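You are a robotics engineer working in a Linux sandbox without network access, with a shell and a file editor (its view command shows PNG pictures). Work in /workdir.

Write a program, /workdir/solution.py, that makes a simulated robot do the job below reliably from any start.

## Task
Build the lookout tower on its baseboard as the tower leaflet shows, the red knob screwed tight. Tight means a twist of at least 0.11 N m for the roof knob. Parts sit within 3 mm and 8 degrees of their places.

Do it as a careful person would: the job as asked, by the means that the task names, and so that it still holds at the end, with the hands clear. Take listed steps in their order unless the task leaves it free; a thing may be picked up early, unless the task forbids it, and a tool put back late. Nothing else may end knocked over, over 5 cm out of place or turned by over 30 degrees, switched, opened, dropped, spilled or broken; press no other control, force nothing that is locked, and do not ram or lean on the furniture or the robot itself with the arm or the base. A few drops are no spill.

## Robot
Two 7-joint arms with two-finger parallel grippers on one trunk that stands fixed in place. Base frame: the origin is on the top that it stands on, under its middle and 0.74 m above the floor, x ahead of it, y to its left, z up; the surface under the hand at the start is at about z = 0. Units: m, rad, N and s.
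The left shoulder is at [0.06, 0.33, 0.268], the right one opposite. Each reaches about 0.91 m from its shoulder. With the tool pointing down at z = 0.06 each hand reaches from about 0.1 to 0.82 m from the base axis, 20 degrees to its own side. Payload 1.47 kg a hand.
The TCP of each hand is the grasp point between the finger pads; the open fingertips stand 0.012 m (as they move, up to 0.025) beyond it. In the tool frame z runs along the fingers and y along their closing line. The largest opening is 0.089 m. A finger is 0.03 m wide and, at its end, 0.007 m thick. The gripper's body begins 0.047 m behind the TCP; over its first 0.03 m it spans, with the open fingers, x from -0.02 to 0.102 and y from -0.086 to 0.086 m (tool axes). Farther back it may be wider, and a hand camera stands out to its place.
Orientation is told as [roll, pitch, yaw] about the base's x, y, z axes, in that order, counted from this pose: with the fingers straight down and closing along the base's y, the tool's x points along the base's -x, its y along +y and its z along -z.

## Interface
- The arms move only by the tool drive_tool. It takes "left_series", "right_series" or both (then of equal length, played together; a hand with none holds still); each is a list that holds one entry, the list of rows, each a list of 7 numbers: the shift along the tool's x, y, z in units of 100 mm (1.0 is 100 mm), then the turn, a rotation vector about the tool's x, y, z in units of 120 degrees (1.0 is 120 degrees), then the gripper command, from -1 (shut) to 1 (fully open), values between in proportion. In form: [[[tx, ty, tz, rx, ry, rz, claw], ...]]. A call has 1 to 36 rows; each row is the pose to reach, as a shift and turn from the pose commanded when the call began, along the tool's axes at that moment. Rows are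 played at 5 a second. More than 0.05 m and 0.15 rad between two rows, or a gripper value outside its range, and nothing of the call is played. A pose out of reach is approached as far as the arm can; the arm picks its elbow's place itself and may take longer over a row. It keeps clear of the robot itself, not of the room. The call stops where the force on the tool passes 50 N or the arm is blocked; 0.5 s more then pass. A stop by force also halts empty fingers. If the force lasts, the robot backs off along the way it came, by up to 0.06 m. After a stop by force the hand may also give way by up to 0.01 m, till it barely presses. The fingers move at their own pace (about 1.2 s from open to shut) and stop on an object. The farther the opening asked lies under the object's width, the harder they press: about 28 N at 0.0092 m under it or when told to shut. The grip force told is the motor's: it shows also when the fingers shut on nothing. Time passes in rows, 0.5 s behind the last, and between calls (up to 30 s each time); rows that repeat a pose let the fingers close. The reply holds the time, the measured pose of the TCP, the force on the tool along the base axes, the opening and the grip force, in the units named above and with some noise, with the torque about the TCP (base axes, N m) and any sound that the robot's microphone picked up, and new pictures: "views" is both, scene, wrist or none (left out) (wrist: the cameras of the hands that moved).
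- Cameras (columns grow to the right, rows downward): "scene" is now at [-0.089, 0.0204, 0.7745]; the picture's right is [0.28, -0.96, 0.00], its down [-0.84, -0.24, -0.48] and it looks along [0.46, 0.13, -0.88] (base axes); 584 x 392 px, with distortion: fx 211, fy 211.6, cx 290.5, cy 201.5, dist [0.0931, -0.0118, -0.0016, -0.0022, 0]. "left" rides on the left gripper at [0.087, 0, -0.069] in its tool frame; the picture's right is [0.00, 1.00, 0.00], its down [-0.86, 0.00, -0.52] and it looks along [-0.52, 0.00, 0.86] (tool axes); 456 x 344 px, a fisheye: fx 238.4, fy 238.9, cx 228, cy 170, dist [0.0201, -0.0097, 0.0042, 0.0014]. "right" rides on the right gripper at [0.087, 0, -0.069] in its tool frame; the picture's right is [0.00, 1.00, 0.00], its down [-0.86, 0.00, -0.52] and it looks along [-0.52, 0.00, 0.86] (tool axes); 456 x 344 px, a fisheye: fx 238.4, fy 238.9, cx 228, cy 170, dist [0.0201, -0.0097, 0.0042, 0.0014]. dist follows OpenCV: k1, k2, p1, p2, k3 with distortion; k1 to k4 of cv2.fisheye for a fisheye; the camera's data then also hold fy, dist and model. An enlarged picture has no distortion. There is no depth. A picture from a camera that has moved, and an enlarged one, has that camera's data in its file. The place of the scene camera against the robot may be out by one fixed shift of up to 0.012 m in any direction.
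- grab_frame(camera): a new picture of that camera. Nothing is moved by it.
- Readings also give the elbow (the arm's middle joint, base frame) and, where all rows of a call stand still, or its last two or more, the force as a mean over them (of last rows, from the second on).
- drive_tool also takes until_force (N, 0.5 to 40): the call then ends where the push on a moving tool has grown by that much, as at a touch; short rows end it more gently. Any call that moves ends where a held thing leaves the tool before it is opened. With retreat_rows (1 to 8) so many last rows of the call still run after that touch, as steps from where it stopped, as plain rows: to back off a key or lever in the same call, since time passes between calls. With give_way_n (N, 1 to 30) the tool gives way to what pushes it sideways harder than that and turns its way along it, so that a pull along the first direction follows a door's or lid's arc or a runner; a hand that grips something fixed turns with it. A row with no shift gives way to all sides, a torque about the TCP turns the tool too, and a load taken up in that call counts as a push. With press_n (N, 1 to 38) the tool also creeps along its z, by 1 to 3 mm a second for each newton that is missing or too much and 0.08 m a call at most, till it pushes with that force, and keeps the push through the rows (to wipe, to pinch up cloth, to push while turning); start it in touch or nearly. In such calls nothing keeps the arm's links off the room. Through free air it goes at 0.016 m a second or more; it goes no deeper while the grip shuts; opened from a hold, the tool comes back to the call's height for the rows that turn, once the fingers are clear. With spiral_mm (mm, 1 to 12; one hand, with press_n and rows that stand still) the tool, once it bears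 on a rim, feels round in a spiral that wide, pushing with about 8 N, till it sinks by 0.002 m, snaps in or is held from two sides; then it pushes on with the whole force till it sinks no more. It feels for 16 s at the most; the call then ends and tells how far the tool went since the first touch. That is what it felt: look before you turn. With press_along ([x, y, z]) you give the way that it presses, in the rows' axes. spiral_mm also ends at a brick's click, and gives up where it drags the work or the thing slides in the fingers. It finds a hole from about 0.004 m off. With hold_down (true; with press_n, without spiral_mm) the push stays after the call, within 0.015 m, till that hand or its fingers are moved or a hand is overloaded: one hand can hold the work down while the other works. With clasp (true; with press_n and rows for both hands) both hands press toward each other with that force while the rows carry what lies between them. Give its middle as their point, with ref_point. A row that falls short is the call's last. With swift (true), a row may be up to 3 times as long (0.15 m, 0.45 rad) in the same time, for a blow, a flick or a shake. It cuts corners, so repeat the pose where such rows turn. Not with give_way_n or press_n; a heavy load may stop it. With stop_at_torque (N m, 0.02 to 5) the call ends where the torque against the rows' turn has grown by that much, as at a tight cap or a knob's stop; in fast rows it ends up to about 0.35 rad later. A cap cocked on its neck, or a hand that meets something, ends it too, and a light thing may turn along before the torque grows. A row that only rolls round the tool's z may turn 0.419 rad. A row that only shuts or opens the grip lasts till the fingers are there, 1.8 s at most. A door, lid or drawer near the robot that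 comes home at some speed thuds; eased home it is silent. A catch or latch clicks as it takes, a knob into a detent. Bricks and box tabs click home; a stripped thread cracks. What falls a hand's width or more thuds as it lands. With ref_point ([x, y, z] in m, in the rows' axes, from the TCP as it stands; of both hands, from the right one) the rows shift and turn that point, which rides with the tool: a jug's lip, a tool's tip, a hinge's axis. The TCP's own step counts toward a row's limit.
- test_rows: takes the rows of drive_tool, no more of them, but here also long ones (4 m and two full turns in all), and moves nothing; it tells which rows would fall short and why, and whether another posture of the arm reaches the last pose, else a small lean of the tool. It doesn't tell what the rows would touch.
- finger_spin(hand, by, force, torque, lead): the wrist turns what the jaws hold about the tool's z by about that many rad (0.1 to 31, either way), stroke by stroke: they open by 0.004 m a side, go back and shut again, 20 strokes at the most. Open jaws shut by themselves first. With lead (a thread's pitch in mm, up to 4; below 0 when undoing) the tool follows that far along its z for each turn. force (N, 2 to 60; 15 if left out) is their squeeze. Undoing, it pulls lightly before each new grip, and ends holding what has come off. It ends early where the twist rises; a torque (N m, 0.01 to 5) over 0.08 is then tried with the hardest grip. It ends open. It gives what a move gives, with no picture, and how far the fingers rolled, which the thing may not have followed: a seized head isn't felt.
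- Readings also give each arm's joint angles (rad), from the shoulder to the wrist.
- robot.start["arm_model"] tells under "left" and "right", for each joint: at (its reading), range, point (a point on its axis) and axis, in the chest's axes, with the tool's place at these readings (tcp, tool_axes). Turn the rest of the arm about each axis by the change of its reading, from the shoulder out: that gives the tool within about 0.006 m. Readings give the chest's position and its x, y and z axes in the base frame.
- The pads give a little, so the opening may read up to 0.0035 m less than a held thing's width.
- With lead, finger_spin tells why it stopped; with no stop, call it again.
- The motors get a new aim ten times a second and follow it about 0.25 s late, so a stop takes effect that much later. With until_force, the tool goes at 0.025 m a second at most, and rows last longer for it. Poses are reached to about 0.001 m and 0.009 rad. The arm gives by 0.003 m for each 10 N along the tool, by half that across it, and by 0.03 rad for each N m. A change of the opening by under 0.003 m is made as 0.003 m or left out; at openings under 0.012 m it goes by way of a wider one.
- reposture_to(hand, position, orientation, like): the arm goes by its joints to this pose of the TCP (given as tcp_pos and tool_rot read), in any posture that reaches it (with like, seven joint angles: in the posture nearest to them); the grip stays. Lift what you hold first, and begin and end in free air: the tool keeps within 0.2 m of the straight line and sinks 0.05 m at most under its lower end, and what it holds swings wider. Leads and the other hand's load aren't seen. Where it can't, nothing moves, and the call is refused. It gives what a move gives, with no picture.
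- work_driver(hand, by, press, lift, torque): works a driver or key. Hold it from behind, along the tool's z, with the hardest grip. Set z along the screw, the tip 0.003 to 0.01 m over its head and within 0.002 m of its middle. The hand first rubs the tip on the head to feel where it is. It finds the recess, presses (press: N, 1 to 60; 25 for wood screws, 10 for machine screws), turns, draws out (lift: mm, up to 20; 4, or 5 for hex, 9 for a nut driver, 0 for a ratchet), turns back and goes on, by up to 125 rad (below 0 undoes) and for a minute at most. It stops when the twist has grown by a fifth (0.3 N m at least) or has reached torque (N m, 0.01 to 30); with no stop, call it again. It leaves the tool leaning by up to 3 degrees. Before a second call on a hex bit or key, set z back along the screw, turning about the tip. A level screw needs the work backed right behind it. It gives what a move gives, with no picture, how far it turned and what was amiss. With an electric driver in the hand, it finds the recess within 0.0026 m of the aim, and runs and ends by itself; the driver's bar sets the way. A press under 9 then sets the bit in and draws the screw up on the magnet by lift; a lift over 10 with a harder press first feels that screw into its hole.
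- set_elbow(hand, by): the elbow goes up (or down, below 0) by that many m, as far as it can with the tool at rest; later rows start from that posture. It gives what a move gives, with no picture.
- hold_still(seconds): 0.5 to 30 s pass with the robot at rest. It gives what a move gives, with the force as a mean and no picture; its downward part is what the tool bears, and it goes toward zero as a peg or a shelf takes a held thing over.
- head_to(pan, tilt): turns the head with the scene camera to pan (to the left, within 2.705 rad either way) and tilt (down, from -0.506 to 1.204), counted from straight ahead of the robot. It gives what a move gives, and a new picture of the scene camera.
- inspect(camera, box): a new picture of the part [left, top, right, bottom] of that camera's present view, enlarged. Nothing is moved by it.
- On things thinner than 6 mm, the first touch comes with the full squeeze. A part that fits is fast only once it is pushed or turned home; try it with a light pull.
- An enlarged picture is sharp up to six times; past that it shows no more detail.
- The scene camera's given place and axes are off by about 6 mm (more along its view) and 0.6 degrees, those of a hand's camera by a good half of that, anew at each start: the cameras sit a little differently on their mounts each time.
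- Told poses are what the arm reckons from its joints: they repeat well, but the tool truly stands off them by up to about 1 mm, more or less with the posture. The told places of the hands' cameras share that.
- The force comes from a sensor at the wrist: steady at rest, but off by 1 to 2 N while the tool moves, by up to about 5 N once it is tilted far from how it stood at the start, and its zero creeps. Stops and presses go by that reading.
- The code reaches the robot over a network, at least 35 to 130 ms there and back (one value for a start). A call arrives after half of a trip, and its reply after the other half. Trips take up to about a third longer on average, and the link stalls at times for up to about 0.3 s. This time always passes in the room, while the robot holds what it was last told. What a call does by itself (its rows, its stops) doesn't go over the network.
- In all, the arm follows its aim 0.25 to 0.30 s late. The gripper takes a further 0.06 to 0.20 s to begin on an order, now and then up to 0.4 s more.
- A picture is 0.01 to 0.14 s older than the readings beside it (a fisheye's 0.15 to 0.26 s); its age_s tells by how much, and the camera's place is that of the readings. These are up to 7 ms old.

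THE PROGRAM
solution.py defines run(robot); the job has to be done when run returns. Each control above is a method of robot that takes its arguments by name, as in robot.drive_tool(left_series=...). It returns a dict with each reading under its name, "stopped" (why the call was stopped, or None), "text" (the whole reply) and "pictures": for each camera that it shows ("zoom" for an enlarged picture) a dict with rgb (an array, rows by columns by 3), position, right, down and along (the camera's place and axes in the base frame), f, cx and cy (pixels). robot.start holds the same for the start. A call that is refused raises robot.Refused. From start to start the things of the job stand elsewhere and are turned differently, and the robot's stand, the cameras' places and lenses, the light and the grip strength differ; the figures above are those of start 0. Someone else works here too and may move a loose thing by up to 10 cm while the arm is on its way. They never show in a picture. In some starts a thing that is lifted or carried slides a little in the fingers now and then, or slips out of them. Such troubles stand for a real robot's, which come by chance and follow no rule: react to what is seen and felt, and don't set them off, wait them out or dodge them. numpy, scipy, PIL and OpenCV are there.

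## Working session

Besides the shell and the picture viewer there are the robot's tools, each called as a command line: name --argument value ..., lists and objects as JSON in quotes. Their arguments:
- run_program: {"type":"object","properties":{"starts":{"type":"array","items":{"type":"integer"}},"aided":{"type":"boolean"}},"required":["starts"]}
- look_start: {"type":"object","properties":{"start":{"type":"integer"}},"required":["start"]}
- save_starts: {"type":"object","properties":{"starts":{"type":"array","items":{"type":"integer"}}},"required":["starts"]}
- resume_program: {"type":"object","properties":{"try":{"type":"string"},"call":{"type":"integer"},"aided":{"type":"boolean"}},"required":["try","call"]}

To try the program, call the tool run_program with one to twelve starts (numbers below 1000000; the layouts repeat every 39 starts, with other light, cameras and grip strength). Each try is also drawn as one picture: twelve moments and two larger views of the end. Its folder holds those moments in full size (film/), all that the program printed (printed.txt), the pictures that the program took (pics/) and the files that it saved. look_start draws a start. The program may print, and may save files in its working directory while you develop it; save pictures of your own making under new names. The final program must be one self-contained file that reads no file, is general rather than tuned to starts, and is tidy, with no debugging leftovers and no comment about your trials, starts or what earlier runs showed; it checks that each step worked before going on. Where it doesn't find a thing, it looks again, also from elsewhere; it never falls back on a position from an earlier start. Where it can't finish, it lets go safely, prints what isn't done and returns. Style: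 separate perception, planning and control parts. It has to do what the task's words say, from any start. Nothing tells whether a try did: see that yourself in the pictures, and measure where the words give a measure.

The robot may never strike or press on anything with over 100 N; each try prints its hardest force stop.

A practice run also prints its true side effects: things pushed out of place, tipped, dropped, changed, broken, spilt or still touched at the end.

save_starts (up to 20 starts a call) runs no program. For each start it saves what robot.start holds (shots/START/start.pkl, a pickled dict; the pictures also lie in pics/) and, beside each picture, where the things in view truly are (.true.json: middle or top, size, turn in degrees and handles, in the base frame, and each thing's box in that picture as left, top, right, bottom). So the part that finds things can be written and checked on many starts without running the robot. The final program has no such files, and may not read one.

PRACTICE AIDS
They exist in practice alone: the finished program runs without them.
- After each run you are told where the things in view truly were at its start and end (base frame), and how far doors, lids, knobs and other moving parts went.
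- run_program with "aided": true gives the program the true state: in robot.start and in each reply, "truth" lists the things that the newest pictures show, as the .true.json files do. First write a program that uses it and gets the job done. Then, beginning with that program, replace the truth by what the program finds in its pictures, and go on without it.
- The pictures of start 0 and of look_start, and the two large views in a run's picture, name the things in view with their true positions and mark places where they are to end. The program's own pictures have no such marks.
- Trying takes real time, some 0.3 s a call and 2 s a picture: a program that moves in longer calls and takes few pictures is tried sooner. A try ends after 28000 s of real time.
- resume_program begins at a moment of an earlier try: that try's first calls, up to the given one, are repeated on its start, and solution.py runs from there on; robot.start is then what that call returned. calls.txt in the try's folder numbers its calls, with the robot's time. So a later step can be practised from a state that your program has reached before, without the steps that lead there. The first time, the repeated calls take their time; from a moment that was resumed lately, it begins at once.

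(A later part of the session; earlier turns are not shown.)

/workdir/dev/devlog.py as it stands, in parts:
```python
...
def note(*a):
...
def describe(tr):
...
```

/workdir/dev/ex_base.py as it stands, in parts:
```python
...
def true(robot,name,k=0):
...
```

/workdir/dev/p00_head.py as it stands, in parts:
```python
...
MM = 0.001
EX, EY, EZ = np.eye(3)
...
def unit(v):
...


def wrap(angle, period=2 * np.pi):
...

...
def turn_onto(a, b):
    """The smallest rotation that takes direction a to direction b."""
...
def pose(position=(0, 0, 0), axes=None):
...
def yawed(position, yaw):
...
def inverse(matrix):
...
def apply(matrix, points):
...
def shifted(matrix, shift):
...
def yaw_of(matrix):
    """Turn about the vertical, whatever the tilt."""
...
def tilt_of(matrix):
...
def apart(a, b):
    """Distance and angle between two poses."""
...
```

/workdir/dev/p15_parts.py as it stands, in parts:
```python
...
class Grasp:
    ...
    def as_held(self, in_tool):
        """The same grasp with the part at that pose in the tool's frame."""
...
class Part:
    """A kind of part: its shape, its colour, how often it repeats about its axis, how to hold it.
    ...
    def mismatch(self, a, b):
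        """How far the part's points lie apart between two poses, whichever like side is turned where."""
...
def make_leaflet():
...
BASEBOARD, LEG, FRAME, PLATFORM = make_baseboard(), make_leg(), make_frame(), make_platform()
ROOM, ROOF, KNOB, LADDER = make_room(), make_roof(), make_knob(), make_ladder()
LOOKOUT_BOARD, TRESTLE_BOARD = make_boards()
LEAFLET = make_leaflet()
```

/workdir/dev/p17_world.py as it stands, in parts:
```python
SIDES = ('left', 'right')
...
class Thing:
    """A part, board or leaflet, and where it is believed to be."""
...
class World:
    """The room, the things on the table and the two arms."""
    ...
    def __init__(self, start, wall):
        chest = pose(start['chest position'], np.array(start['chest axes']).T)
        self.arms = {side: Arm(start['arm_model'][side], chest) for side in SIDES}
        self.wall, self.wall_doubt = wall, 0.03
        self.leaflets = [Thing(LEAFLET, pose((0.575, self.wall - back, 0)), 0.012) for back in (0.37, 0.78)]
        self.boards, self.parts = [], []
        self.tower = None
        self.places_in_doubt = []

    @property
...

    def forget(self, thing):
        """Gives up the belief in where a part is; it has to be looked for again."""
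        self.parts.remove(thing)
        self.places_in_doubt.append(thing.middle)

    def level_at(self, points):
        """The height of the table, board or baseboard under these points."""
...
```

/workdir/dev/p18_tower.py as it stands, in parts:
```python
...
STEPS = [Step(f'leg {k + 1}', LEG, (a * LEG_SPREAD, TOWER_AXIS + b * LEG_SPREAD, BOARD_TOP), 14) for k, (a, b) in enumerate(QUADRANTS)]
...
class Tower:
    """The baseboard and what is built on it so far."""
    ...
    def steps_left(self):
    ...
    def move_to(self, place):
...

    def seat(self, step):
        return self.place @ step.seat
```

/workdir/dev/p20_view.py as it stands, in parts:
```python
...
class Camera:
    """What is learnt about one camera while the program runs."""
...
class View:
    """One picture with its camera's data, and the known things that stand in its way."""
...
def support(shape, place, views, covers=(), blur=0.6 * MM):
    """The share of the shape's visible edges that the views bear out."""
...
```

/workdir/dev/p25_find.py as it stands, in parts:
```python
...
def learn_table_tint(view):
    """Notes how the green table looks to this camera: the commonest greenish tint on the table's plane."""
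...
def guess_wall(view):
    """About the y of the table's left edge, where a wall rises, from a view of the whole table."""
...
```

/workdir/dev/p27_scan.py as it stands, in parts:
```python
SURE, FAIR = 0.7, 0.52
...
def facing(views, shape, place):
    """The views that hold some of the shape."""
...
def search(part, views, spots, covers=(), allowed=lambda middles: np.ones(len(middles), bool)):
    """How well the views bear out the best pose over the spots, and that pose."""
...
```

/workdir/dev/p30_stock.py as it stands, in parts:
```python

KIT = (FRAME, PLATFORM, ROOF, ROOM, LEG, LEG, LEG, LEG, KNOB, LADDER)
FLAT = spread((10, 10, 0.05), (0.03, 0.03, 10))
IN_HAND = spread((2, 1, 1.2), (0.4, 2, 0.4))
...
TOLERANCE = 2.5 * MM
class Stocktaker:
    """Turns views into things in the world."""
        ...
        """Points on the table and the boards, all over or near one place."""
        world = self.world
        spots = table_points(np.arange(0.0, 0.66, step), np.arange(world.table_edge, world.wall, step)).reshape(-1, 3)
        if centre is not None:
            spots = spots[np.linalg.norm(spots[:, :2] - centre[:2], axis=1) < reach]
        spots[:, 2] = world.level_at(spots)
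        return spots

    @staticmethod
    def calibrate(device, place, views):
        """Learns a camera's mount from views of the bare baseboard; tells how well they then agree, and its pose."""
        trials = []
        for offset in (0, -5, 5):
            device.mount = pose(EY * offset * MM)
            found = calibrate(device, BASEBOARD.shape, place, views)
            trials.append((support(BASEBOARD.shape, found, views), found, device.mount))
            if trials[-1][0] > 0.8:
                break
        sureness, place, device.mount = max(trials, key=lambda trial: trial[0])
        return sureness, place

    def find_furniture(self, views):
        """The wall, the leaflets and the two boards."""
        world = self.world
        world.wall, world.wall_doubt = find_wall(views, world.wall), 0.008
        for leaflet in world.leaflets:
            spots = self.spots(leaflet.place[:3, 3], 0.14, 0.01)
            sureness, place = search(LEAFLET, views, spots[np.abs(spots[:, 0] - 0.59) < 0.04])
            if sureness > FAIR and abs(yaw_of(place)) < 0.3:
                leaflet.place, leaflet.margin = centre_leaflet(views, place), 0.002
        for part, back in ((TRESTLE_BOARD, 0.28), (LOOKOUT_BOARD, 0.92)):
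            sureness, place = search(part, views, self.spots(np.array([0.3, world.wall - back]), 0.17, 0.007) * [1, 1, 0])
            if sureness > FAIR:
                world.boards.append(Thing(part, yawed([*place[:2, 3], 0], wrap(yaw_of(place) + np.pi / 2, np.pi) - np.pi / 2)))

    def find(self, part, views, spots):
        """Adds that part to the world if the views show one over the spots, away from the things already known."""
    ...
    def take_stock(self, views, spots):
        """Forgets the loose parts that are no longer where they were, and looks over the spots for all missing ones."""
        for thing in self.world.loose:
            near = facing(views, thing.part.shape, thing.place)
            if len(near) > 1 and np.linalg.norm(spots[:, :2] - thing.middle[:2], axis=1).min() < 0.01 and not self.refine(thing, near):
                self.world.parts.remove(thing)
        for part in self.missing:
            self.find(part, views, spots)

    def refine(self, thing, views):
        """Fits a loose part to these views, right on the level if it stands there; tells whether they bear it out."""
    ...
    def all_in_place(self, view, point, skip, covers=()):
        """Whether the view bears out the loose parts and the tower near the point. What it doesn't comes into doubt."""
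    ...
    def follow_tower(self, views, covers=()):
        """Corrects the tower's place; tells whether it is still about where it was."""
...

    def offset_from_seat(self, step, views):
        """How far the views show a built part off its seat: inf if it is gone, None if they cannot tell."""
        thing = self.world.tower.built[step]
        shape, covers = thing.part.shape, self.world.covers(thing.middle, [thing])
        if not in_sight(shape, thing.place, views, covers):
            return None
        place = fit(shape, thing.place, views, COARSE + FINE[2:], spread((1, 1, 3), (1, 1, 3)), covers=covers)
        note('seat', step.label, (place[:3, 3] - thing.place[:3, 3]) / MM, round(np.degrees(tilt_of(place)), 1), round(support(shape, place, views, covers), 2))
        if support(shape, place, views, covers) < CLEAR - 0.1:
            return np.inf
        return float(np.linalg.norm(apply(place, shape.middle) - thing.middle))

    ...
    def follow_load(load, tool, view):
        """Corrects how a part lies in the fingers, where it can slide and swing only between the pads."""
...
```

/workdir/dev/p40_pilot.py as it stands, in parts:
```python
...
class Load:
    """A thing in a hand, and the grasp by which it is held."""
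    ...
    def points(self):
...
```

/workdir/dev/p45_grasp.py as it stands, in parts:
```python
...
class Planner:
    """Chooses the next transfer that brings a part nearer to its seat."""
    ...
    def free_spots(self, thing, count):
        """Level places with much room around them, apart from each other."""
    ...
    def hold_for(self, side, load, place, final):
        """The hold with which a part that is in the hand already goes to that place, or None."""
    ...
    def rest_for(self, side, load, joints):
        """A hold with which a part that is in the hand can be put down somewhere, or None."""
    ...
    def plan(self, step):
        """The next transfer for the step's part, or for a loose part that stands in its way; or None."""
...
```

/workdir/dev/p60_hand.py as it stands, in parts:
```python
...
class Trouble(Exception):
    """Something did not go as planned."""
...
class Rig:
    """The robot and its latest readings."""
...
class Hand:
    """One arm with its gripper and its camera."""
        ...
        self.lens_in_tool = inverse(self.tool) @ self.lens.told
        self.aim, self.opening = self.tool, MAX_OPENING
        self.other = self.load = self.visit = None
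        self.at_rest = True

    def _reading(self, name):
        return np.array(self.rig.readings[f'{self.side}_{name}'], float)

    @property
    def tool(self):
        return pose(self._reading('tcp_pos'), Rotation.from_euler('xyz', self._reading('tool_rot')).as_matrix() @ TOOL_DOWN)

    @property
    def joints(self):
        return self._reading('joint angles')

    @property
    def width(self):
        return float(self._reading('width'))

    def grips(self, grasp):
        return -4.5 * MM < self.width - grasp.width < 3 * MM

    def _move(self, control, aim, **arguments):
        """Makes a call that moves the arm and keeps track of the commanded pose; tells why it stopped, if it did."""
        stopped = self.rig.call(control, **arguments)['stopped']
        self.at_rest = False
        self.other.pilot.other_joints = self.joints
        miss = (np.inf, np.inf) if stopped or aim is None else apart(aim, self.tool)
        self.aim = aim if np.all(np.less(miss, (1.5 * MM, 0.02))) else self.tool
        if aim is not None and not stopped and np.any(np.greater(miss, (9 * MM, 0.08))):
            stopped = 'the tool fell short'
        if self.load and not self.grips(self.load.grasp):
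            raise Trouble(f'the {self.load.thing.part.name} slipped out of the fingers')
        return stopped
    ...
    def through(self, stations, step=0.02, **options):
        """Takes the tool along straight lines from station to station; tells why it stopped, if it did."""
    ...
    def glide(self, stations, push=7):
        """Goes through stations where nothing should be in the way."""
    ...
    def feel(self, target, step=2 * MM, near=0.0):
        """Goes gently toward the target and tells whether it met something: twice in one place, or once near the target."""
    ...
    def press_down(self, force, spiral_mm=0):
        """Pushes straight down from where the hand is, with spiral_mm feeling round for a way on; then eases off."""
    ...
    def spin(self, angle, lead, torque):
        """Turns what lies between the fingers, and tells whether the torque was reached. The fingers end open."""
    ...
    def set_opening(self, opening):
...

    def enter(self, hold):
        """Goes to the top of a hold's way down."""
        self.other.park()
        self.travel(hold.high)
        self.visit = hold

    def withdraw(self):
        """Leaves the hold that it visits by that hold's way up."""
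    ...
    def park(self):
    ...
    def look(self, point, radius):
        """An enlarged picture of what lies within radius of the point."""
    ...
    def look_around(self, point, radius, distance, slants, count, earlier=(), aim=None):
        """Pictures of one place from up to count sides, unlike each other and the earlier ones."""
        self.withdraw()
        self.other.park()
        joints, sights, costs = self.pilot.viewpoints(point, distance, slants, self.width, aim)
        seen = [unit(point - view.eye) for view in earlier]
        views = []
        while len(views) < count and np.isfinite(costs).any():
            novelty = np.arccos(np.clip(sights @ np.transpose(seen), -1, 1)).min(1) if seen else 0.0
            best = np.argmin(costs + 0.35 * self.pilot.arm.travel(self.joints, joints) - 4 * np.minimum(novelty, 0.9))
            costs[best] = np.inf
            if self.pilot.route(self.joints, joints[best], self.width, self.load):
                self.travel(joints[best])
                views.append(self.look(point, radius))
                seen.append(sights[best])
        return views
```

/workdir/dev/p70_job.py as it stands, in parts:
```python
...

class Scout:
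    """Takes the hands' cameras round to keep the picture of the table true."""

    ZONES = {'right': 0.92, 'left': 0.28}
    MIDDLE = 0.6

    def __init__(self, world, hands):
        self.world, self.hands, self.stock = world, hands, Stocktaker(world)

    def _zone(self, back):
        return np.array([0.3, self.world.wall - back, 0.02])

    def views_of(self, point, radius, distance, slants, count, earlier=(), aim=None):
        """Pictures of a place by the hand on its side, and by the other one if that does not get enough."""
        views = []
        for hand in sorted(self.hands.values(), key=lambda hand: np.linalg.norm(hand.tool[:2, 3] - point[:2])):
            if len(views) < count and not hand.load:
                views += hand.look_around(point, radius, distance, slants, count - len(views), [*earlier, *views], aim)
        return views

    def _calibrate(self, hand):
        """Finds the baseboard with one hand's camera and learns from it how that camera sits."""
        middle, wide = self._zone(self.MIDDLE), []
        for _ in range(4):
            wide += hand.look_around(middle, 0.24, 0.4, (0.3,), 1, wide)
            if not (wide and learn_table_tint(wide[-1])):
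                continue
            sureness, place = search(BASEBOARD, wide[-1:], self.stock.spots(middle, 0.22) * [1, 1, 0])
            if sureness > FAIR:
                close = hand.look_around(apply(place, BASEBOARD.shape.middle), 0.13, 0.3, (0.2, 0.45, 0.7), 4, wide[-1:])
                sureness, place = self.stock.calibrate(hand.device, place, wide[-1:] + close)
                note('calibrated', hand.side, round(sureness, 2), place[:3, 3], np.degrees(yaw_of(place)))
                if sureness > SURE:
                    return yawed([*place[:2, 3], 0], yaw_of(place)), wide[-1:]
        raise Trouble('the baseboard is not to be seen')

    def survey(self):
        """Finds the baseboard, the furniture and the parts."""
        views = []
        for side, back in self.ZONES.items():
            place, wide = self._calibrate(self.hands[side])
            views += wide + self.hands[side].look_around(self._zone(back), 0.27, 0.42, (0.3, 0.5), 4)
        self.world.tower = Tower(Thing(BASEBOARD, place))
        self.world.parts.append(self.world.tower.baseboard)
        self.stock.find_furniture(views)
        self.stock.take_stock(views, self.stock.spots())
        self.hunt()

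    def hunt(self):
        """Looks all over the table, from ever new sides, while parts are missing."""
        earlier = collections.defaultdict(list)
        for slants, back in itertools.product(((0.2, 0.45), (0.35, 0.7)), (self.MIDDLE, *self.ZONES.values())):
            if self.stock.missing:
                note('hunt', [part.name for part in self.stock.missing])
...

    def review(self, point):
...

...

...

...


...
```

```bash
cd /workdir/dev; cat > ed.py <<'E'
def edit(f,*pairs):
    s=open('/workdir/dev/'+f).read()
    for a,b in pairs:
        assert s.count(a)==1,(f,a,s.count(a))
        s=s.replace(a,b)
    open('/workdir/dev/'+f,'w').write(s)
E
python3 - <<'E'
from ed import edit
edit('p17_world.py',
("""        self.tower = None
        self.places_in_doubt = []
""","""        self.tower = self.held = None
        self.places_in_doubt = []
"""),
("""    def forget(self, thing):""","""    @property
    def missing(self):
        known = collections.Counter(thing.part for thing in [*self.parts, self.held] if thing)
        return list((collections.Counter(KIT) - known).elements())

    def lift(self, thing):
        self.parts.remove(thing)
        self.held = thing

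    def set_down(self, place):
        self.held.place, self.held.examined = place, False
        self.parts.append(self.held)
        self.held = None

    def lose_held(self, point):
        self.places_in_doubt.append(point)
        self.held, self.tower.in_doubt = None, True

    def forget(self, thing):"""))
edit('p15_parts.py',("LEAFLET = make_leaflet()\n","LEAFLET = make_leaflet()\nKIT = (FRAME, PLATFORM, ROOF, ROOM, LEG, LEG, LEG, LEG, KNOB, LADDER)\n"))
edit('p30_stock.py',("KIT = (FRAME, PLATFORM, ROOF, ROOM, LEG, LEG, LEG, LEG, KNOB, LADDER)\n",""),
("""    @property
    def missing(self):
        return list((collections.Counter(KIT) - collections.Counter(thing.part for thing in self.world.parts)).elements())

""",""),("for part in self.missing:","for part in self.world.missing:"),
('''"""The wall, the leaflets and the two boards."""''','''"""The wall and the leaflets."""'''),
("""        for part, back in ((TRESTLE_BOARD, 0.28), (LOOKOUT_BOARD, 0.92)):
            sureness, place = search(part, views, self.spots(np.array([0.3, world.wall - back]), 0.17, 0.007) * [1, 1, 0])
            if sureness > FAIR:
                world.boards.append(Thing(part, yawed([*place[:2, 3], 0], wrap(yaw_of(place) + np.pi / 2, np.pi) - np.pi / 2)))
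""","""
    def find_boards(self, views):
        \"\"\"The two boards on which the parts are laid out, unless they are known and lie as before.\"\"\"
        world = self.world
        for part, back in ((TRESTLE_BOARD, 0.28), (LOOKOUT_BOARD, 0.92)):
            known = [board.place for board in world.boards if board.part is part]
            if known and (len(facing(views, part.shape, known[0])) < 2 or support(part.shape, known[0], views, blur=1.5 * MM) > 0.45):
                continue
            sureness, place = search(part, views, self.spots(np.array([0.3, world.wall - back]), 0.17, 0.007) * [1, 1, 0])
            note('board', part.name, round(sureness, 2), known and place is not None and place[:2, 3] - known[0][:2, 3])
            if sureness > FAIR:
                place = yawed([*place[:2, 3], 0], wrap(yaw_of(place) + np.pi / 2, np.pi) - np.pi / 2)
                world.boards = [board for board in world.boards if board.part is not part] + [Thing(part, place)]
"""),
("""        for thing in self.world.loose:
            near = facing""","""        self.find_boards(views)
        spots = np.column_stack([spots[:, :2], self.world.level_at(spots)])
        for thing in self.world.loose:
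            near = facing"""))
edit('p60_hand.py',
("""Pictures of one place from up to count sides, unlike each other and the earlier ones.""","""Pictures of one place from up to count sides, unlike each other and the earlier eye points."""),
("unit(point - view.eye) for view in earlier","unit(point - eye) for eye in earlier"))
s=open('p70_job.py').read()
a=s.index('class Scout:'); 
new='''class Scout:
    """Takes the hands' cameras round to keep the picture of the table true."""

    ZONES = {'right': 0.92, 'left': 0.28}
    MIDDLE = 0.6

    def __init__(self, world, hands):
        self.world, self.hands, self.stock = world, hands, Stocktaker(world)
        self.hunted_from = collections.defaultdict(list)

    def _zone(self, back):
        return np.array([0.3, self.world.wall - back, 0.02])

    def views_of(self, point, radius, distance, slants, count, earlier=(), aim=None):
        """Pictures of a place by the nearer free hand, and by the other one if that does not get enough."""
        views = []
        for hand in sorted(self.hands.values(), key=lambda hand: np.linalg.norm(hand.tool[:2, 3] - point[:2])):
            if len(views) < count and not hand.load:
                eyes = [*earlier, *(view.eye for view in views)]
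                views += hand.look_around(point, radius, distance, slants, count - len(views), eyes, aim)
        return views

    def _calibrate(self, hand):
        """Finds the baseboard with one hand's camera and learns from it how that camera sits."""
        middle, eyes = self._zone(self.MIDDLE), []
        for _ in range(4):
            wide = hand.look_around(middle, 0.24, 0.4, (0.3,), 1, eyes)
            eyes += [view.eye for view in wide]
            if not (wide and learn_table_tint(wide[0])):
                continue
            sureness, place = search(BASEBOARD, wide, self.stock.spots(middle, 0.22))
            if sureness > FAIR:
                close = hand.look_around(apply(place, BASEBOARD.shape.middle), 0.13, 0.3, (0.2, 0.45, 0.7), 4, eyes[-1:])
                sureness, place = self.stock.calibrate(hand.device, place, wide + close)
                note('calibrated', hand.side, round(sureness, 2), place[:3, 3], np.degrees(yaw_of(place)))
                if sureness > SURE:
                    return yawed([*place[:2, 3], 0], yaw_of(place)), wide
        raise Trouble('the baseboard is not to be seen')

    def survey(self):
        """Finds the baseboard, the furniture and the parts."""
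        views = []
        for side, back in self.ZONES.items():
            place, wide = self._calibrate(self.hands[side])
            views += wide + self.hands[side].look_around(self._zone(back), 0.27, 0.42, (0.3, 0.5), 4)
        self.world.tower = Tower(Thing(BASEBOARD, place))
        self.world.parts.append(self.world.tower.baseboard)
        self.stock.find_furniture(views)
        self.stock.take_stock(views, self.stock.spots())
        self.hunt()

    def hunt(self, near=(0, 0)):
        """Looks all over the table, from ever new sides, while parts are missing."""
        zones = sorted((self.MIDDLE, *self.ZONES.values()), key=lambda back: abs(self._zone(back)[1] - near[1]))
        for slants, back in itertools.product(((0.2, 0.45), (0.35, 0.7)), zones):
            if self.world.missing:
                note('hunt', [part.name for part in self.world.missing])
                views = self.views_of(self._zone(back), 0.3, 0.42, slants, 4, self.hunted_from[back][-8:])
                self.hunted_from[back] += [view.eye for view in views]
                self.stock.take_stock(views, self.stock.spots(self._zone(back), 0.36))

    def review(self, point):
        """Looks afresh at the loose parts near a point."""
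        point = np.array([*point[:2], 0.02])
        views = self.views_of(point, 0.19, 0.33, (0.25, 0.55), 3)
        self.stock.take_stock(views, self.stock.spots(point, 0.17))
        note('review', point, [part.name for part in self.world.missing])

    def examine(self, thing):
        """Measures a part from close by, and tells whether it is there."""
        views = self.views_of(thing.middle, thing.part.shape.radius + 0.025, 0.27, (0.3, 0.6), 3, aim=thing)
        thing.examined = True
        return self.stock.refine(thing, views)

    def find_tower(self):
        """Finds the tower again after it has been shifted."""
        tower, eyes = self.world.tower, []
        for _ in range(2):
            views = self.views_of(tower.place[:3, 3], 0.24, 0.42, (0.25, 0.5), 4, eyes)
            eyes += [view.eye for view in views]
            if self.stock.follow_tower(views) or self.stock.find_tower(views):
                return
        raise Trouble('the tower is not to be seen')

    def _tower_views(self):
        tower = self.world.tower
        top = max(thing.middle[2] for thing in tower.things)
        return self.views_of(apply(tower.place, [0, 0, top / 2 + 0.01]), 0.11 + top / 5, 0.33, (0.6, 0.9), 3)

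    def check_tower(self):
        """Looks at the tower from all round; parts that are not on their seats count as loose again."""
        tower = self.world.tower
        views = self._tower_views()
        if not self.stock.follow_tower(views):
            self.find_tower()
            views = self._tower_views()
        for step in reversed(list(tower.built)):
            if (self.stock.offset_from_seat(step, views) or 0.0) > TOLERANCE:
                self.world.forget(tower.built.pop(step))
                self.stock.find(step.part, views, tower.spots_over(step))
            elif step.part in (PLATFORM, ROOM, ROOF, KNOB):
                break
        tower.in_doubt = False

    def clear_doubts(self):
        """Looks again wherever the picture of the table may be wrong."""
        places, point = self.world.places_in_doubt, None
        if self.world.tower.in_doubt:
            self.check_tower()
        while places:
            point = places[0]
            self.review(point)
            places[:] = [place for place in places if np.linalg.norm(place[:2] - point[:2]) > 0.06]
        if point is not None:
            self.hunt(point)


class Fitter:
    """Takes parts up, puts them down and fits them on the tower."""

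    HOVER = 5 * MM
    HOME = 2.2 * MM
    KNOB_LEAD = 1.5
    KNOB_TORQUE = 0.16

    def __init__(self, world):
        self.world, self.stock = world, Stocktaker(world)

    def _arrive(self, hand, hold, skip=()):
        """Goes to the top of a hold and looks whether anything has been moved down there. Gives that view."""
        hand.enter(hold)
        view = hand.look(hold.place[:3, 3], 0.25)
        if not self.stock.all_in_place(view, hold.place[:3, 3], list(skip), hand.load_covers):
            raise Trouble('something has been moved')
        return view

    def take(self, hand, thing, hold):
        """Grasps a loose part, looking on the way down whether it is still there, and lifts it."""
        def follow(view):
            if not self.stock.follow(thing, view):
                raise Trouble(f'the {thing.part.name} is not where it was')
            return thing.place @ side_up @ hold.grasp.tool

        side_up = inverse(thing.place) @ hold.place
        hand.withdraw()
        hand.set_opening(hold.opening)
        goal = follow(self._arrive(hand, hold, [thing]))
        hand.glide([shifted(goal, shift) for shift in hold.way[4:][::-1]])
        goal = follow(hand.look(thing.middle, thing.part.shape.radius + 0.02))
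        hand.glide([shifted(goal, hold.way[4])])
        if hand.feel(goal, 4 * MM, 3 * MM):
            if apart(hand.tool, goal)[0] > 3 * MM:
                raise Trouble(f'the fingers met something over the {thing.part.name}')
            hand.through([shifted(hand.aim, EZ * 0.8 * MM)])
        hand.set_opening(0.0)
        note('width', hand.width, hold.grasp.width)
        if not hand.grips(hold.grasp):
            raise Trouble(f'the fingers missed the {thing.part.name}')
        in_tool = inverse(hand.tool) @ thing.place @ side_up
        in_tool[1, 3] -= apply(in_tool, hold.grasp.centre)[1]
        self.world.lift(thing)
        hand.load = Load(thing, hold.grasp.as_held(in_tool))
        hand.withdraw()
        self.sight_load(hand)

    def sight_load(self, hand, radius=0.0):
        """Sees how the part lies in the fingers, and gives the view for further use."""
        shape = hand.load.thing.part.shape
        middle = apply(hand.tool @ hand.load.in_tool, shape.middle * [1, 1, 0.5])
        view = hand.look(middle, max(shape.radius + 0.015, radius))
        self.stock.follow_load(hand.load, hand.tool, view)
        return view

    def put_down(self, hand, hold):
        """Stands the part in the hand on the table."""
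        self._arrive(hand, hold)
        hand.glide([shifted(hold.place @ hand.load.grasp.tool, shift) for shift in hold.way[3:][::-1]])
        self.sight_load(hand)
        goal = hold.place @ hand.load.grasp.tool
        hand.glide([shifted(goal, hold.way[2])])
        hand.feel(shifted(goal, -EZ * 6 * MM), near=8 * MM)
        note('put down', (hand.tool[:3, 3] - goal[:3, 3]) / MM)
        self.world.set_down(hold.place)
        hand.let_go(hold.opening)
        hand.withdraw()

    def set_aside(self, hand, spot):
        """Lowers the part in the hand over a free spot just as it hangs, until it touches, and lets go."""
        middle = apply(hand.tool @ hand.load.in_tool, hand.load.thing.part.shape.middle)
        hand.through([shifted(hand.aim, (spot - middle) * [1, 1, 0])], until_force=7)
        above, hand.visit = hand.aim, None
        hand.feel(shifted(above, -EZ * above[2, 3]), 4 * MM)
        self.world.lose_held(hand.tool[:3, 3])
        hand.let_go(hand.width + 0.02)
        hand.through([above], until_force=15)

    def _line_up(self, hand, step, side_up):
        """Brings the part just over its pegs or post by sight; gives the tool's pose with the part on its seat."""
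        def seated():
            return self.world.tower.seat(step) @ side_up @ hand.load.grasp.tool

        for rise in (0.012, 0.0):
            hand.glide([shifted(seated(), EZ * (step.slide + self.HOVER + rise))])
            if not self.stock.follow_tower([self.sight_load(hand, 0.075)], hand.load_covers):
                raise Trouble('the tower is not where it was')
        hand.glide([shifted(seated(), EZ * (step.slide + self.HOVER))])
        return seated()

    def _push_on(self, hand, step, seated):
        """Lowers the part until it bears; where it catches, presses, then feels round. Tells how far it is from home."""
        def lower():
            home = pose([*hand.aim[:2, 3], seated[2, 3] + step.thread - 8 * MM], hand.aim[:3, :3])
            hand.feel(home, 3 * MM if step.slide > 0.03 else 2 * MM, 10 * MM)
            note('short', step.label, round((hand.tool[2, 3] - seated[2, 3] - step.thread) / MM, 1), (hand.tool[:2, 3] - seated[:2, 3]) / MM)
            return hand.tool[2, 3] - seated[2, 3] - step.thread

        short, stuck = lower(), 0
        while short > self.HOME and stuck < 2:
            hand.press_down(10, spiral_mm=3.5 * stuck)
            before, short = short, lower()
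            stuck = stuck + 1 if short > before - 2 * MM else 0
        return short

    def fit_on(self, hand, step, hold):
        """Puts the part in the hand on its seat and lets go. Tells whether it was felt to get all the way."""
        tower = self.world.tower
        side_up = inverse(tower.seat(step)) @ hold.place
        self._arrive(hand, hold)
        way = [shift for shift in hold.way[::-1] if shift[2] > step.slide + self.HOVER + 0.012]
        hand.glide([shifted(hold.place @ hand.load.grasp.tool, shift) for shift in way])
        for _ in range(3):
            short = self._push_on(hand, step, self._line_up(hand, step, side_up))
            if short < max(step.slide - step.thread - 5 * MM, self.HOME):
                break
            hand.glide([shifted(hand.aim, EZ * 0.012)], 12)
        else:
            raise Trouble(f'the {step.label} does not go on')
        load = hand.load
        self.world.set_down(tower.seat(step) @ side_up)
        tower.built[step] = load.thing
        if step.thread:
            hand.load = None
            self._screw_down(hand, step, load.grasp)
        hand.let_go(hold.opening)
        hand.withdraw()
        return -4 * MM < short < self.HOME

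    def _screw_down(self, hand, step, grasp):
        """Turns the knob until it bears on the roof with the torque asked for."""
        for _ in range(5):
            tight = hand.spin(18.0, self.KNOB_LEAD, self.KNOB_TORQUE)
            note('spin', tight, hand.tool[:3, 3] / MM)
            if tight:
                return
            seat = self.world.tower.seat(step)
            upright = turn_onto(hand.aim[:3, 2], -EZ) @ hand.aim[:3, :3]
            hand.glide([pose([*hand.aim[:2, 3], seat[2, 3] + grasp.tool[2, 3] + 1 * MM], upright)])
        self.world.tower.built.pop(step)
        raise Trouble('the knob does not get tight')

    def seems_seated(self, hand, step):
        """Whether one view from above shows the part just fitted on its seat."""
        views = [hand.look(self.world.tower.built[step].middle, 0.11)]
        offset = self.stock.offset_from_seat(step, views) if self.stock.follow_tower(views) else None
        return offset is not None and offset < TOLERANCE

    def back_off(self, hand):
        """After trouble: takes the hand up again, with the part if it still has it."""
        if hand.load and not hand.grips(hand.load.grasp):
            self.world.lose_held(hand.tool[:3, 3])
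            hand.load = None
        if hand.visit and not hand.load:
            hand.let_go(hand.visit.opening)
        hand.withdraw()


class Job:
    """Builds the tower step by step, and starts afresh from what it sees after any trouble."""

    MOVES_PER_STEP = 12

    def __init__(self, robot):
        rig = Rig(robot)
        scene = View(robot.start['pictures']['scene'], Camera())
        learn_table_tint(scene)
        self.world = World(robot.start, guess_wall(scene))
        self.hands = {side: Hand(rig, self.world, side) for side in SIDES}
        for hand in self.hands.values():
            hand.other = self.hands[hand.pilot.other_side]
            hand.pilot.other_joints = hand.other.joints
        self.scout, self.fitter = Scout(self.world, self.hands), Fitter(self.world)
        self.planner = Planner(self.world, {side: hand.pilot for side, hand in self.hands.items()})

    def _plan(self, step):
        """The next transfer; a part that lies or leans is measured from close by first."""
        if not any(thing.part is step.part for thing in self.world.loose):
            self.scout.hunt()
        candidates = [thing for thing in self.world.loose if thing.part is step.part]
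        for thing in candidates:
            if tilt_of(thing.place) > 0.03 and not thing.examined and not self.scout.examine(thing):
                self.world.forget(thing)
                raise Trouble(f'the {thing.part.name} is not where it was')
        for hand in self.hands.values():
            hand.pilot.other_joints = hand.other.pilot.parking
        transfer = self.planner.plan(step)
        for hand in self.hands.values():
            hand.pilot.other_joints = hand.other.joints
        if transfer is None:
            self.world.places_in_doubt += [thing.middle for thing in candidates]
            raise Trouble(f'no way to take the {step.part.name}' if candidates else f'no {step.part.name} is to be seen')
        note('transfer', step.label, describe(transfer))
        return transfer

    def advance(self, step):
        """Makes one transfer toward this step."""
        transfer, tower = self._plan(step), self.world.tower
        hand, thing, hold = self.hands[transfer.side], transfer.thing, transfer.pick
        try:
            self.fitter.take(hand, thing, hold)
            hold = transfer.put
            if thing.part.mismatch(hand.load.in_tool, inverse(hold.grasp.tool)) > 6 * MM:
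                hold = self.planner.hold_for(hand.side, hand.load, hold.place, transfer.final) or self._shifted(thing)
            if transfer.final:
                tower.in_doubt = True
                seated = self.fitter.fit_on(hand, step, hold) and self.fitter.seems_seated(hand, step)
                tower.in_doubt = not (seated and tower.steps_left)
            else:
                self.fitter.put_down(hand, hold)
        except Trouble:
            hand.pilot.mishaps.append(hold.tool)
            self.world.places_in_doubt.append(hold.place[:3, 3])
            raise

    @staticmethod
    def _shifted(thing):
        raise Trouble(f'the {thing.part.name} has shifted in the fingers')

    def unload(self, hand, in_order=True):
        """Gets rid of a part that is still in the hand: stood up in order if there is a way, else as it hangs."""
        self.fitter.sight_load(hand)
        hold = in_order and self.planner.rest_for(hand.side, hand.load, hand.joints)
        if hold:
            hand.pilot.mishaps.append(hold.tool)
            self.fitter.put_down(hand, hold)
            hand.pilot.mishaps.pop()
        else:
            self.fitter.set_aside(hand, (self.planner.free_spots(hand.load.thing, 1) or [hand.tool[:3, 3]])[0])

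    def recover(self):
        """Brings the hands up and empty, and looks again at whatever is in doubt."""
        for hand in self.hands.values():
            self.fitter.back_off(hand)
        for hand in self.hands.values():
            self.scout.clear_doubts()
            if hand.load:
                self.unload(hand)
        self.scout.clear_doubts()

    def build(self):
        self.scout.survey()
        tower, moves = self.world.tower, collections.Counter()
        while tower.steps_left or tower.in_doubt:
            step = (tower.steps_left or STEPS[-1:])[0]
            moves[step] += 1
            if moves[step] > self.MOVES_PER_STEP:
                raise Trouble(f'the {step.label} could not be fitted')
            try:
                self.recover()
                if tower.steps_left:
                    self.advance(tower.steps_left[0])
            except Trouble as trouble:
                print(f'{step.label}: {trouble}')
                note('TROUBLE', step.label, trouble)

    def finish(self):
        """Lets go of everything, takes the hands away and says what is not done."""
        for hand, in_order in itertools.product(self.hands.values(), (True, False)):
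            try:
                self.fitter.back_off(hand)
                if hand.load:
                    self.unload(hand, in_order)
                hand.park()
            except Trouble as trouble:
                print(f'While clearing the {hand.side} hand: {trouble}')
        left = self.world.tower.steps_left if self.world.tower else STEPS
        print('Not done: ' + ', '.join(step.label for step in left) if left else 'The tower is built.')


def run(robot):
    job = Job(robot)
    try:
        job.build()
    except Trouble as trouble:
        print(f'Giving up: {trouble}')
    job.finish()
'''
open('p70_job.py','w').write(s[:a]+new)
edit('p70_job.py',("""                hold = self.planner.hold_for(hand.side, hand.load, hold.place, transfer.final) or self._shifted(thing)
""","""                other_hold = self.planner.hold_for(hand.side, hand.load, hold.place, transfer.final)
                if other_hold is None:
                    raise Trouble(f'the {thing.part.name} has shifted in the fingers')
                hold = other_hold
"""),("""    @staticmethod
    def _shifted(thing):
        raise Trouble(f'the {thing.part.name} has shifted in the fingers')

""",""))
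edit('p60_hand.py',("""    def grips(self, grasp):""","""    @property
    def load_covers(self):
        return [(self.load.thing.part.shape, self.tool @ self.load.in_tool, 1.5 * MM)] if self.load else []

    def grips(self, grasp):"""),
("""    def enter(self, hold):""","""    def let_go(self, opening):
        self.load = None
        self.set_opening(opening)

    def enter(self, hold):"""))
edit('p18_tower.py',("""    def seat(self, step):
        return self.place @ step.seat
""","""    def seat(self, step):
        return self.place @ step.seat

    def spots_over(self, step):
        \"\"\"Points on which a part may stand that has stuck on the way to its seat.\"\"\"
        across, up = np.arange(-12, 13, 4) * MM, np.arange(0, step.slide + 0.015, 0.004)
        return apply(self.seat(step), list(itertools.product(across, across, up)))
"""))
edit('p30_stock.py',("""    def offset_from_seat(self""","""    def find_tower(self, views):
        \"\"\"Looks for the tower around its last place, and tells whether the views bear out a new one.\"\"\"
        tower = self.world.tower
        last = tower.place
        whole = Part('tower', tower.shape, BASEBOARD.colour, 1)
        covers = self.world.covers(last[:3, 3], tower.things)
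        _, place = search(whole, views, self.spots(apply(last, whole.shape.middle), 0.15) * [1, 1, 0], covers)
        if place is not None:
            tower.move_to(yawed([*place[:2, 3], 0], yaw_of(place)))
            if self.follow_tower(views):
                return True
            tower.move_to(last)
        return False

    def offset_from_seat(self"""))
E
cd ..; ./build.sh dev
```

```text
2558 solution.py
```

```bash
cd /workdir && cat build.sh && ./build.sh dev && wc -l solution.py dev/p*.py && ls runs | tail -20
```

```text
#!/bin/bash
# ./build.sh final | ./build.sh dev [main file]
cd /workdir
if [ "$1" = final ]; then cat dev/p[0-9]*.py > solution.py
else cat dev/p[0-9]*.py dev/devlog.py ${@:2} > solution.py; fi
python3 -c "import ast;ast.parse(open('/workdir/solution.py').read())" && wc -l solution.py
2558 solution.py
  2558 solution.py
   106 dev/p00_head.py
   199 dev/p10_shape.py
   232 dev/p15_parts.py
    88 dev/p16_arm.py
   152 dev/p17_world.py
    57 dev/p18_tower.py
   275 dev/p20_view.py
    31 dev/p25_find.py
   155 dev/p27_scan.py
   185 dev/p30_stock.py
   173 dev/p40_pilot.py
   237 dev/p45_grasp.py
   209 dev/p60_hand.py
   400 dev/p70_job.py
  5057 total
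009_start10
009_start12
009_start13
009_start14
009_start16
009_start17
009_start21
009_start29
009_start30
009_start34
009_start9
010_start38
011_start38
012_start38
013_start2
013_start20
013_start5
013_start8
014_start8
015_start8
```

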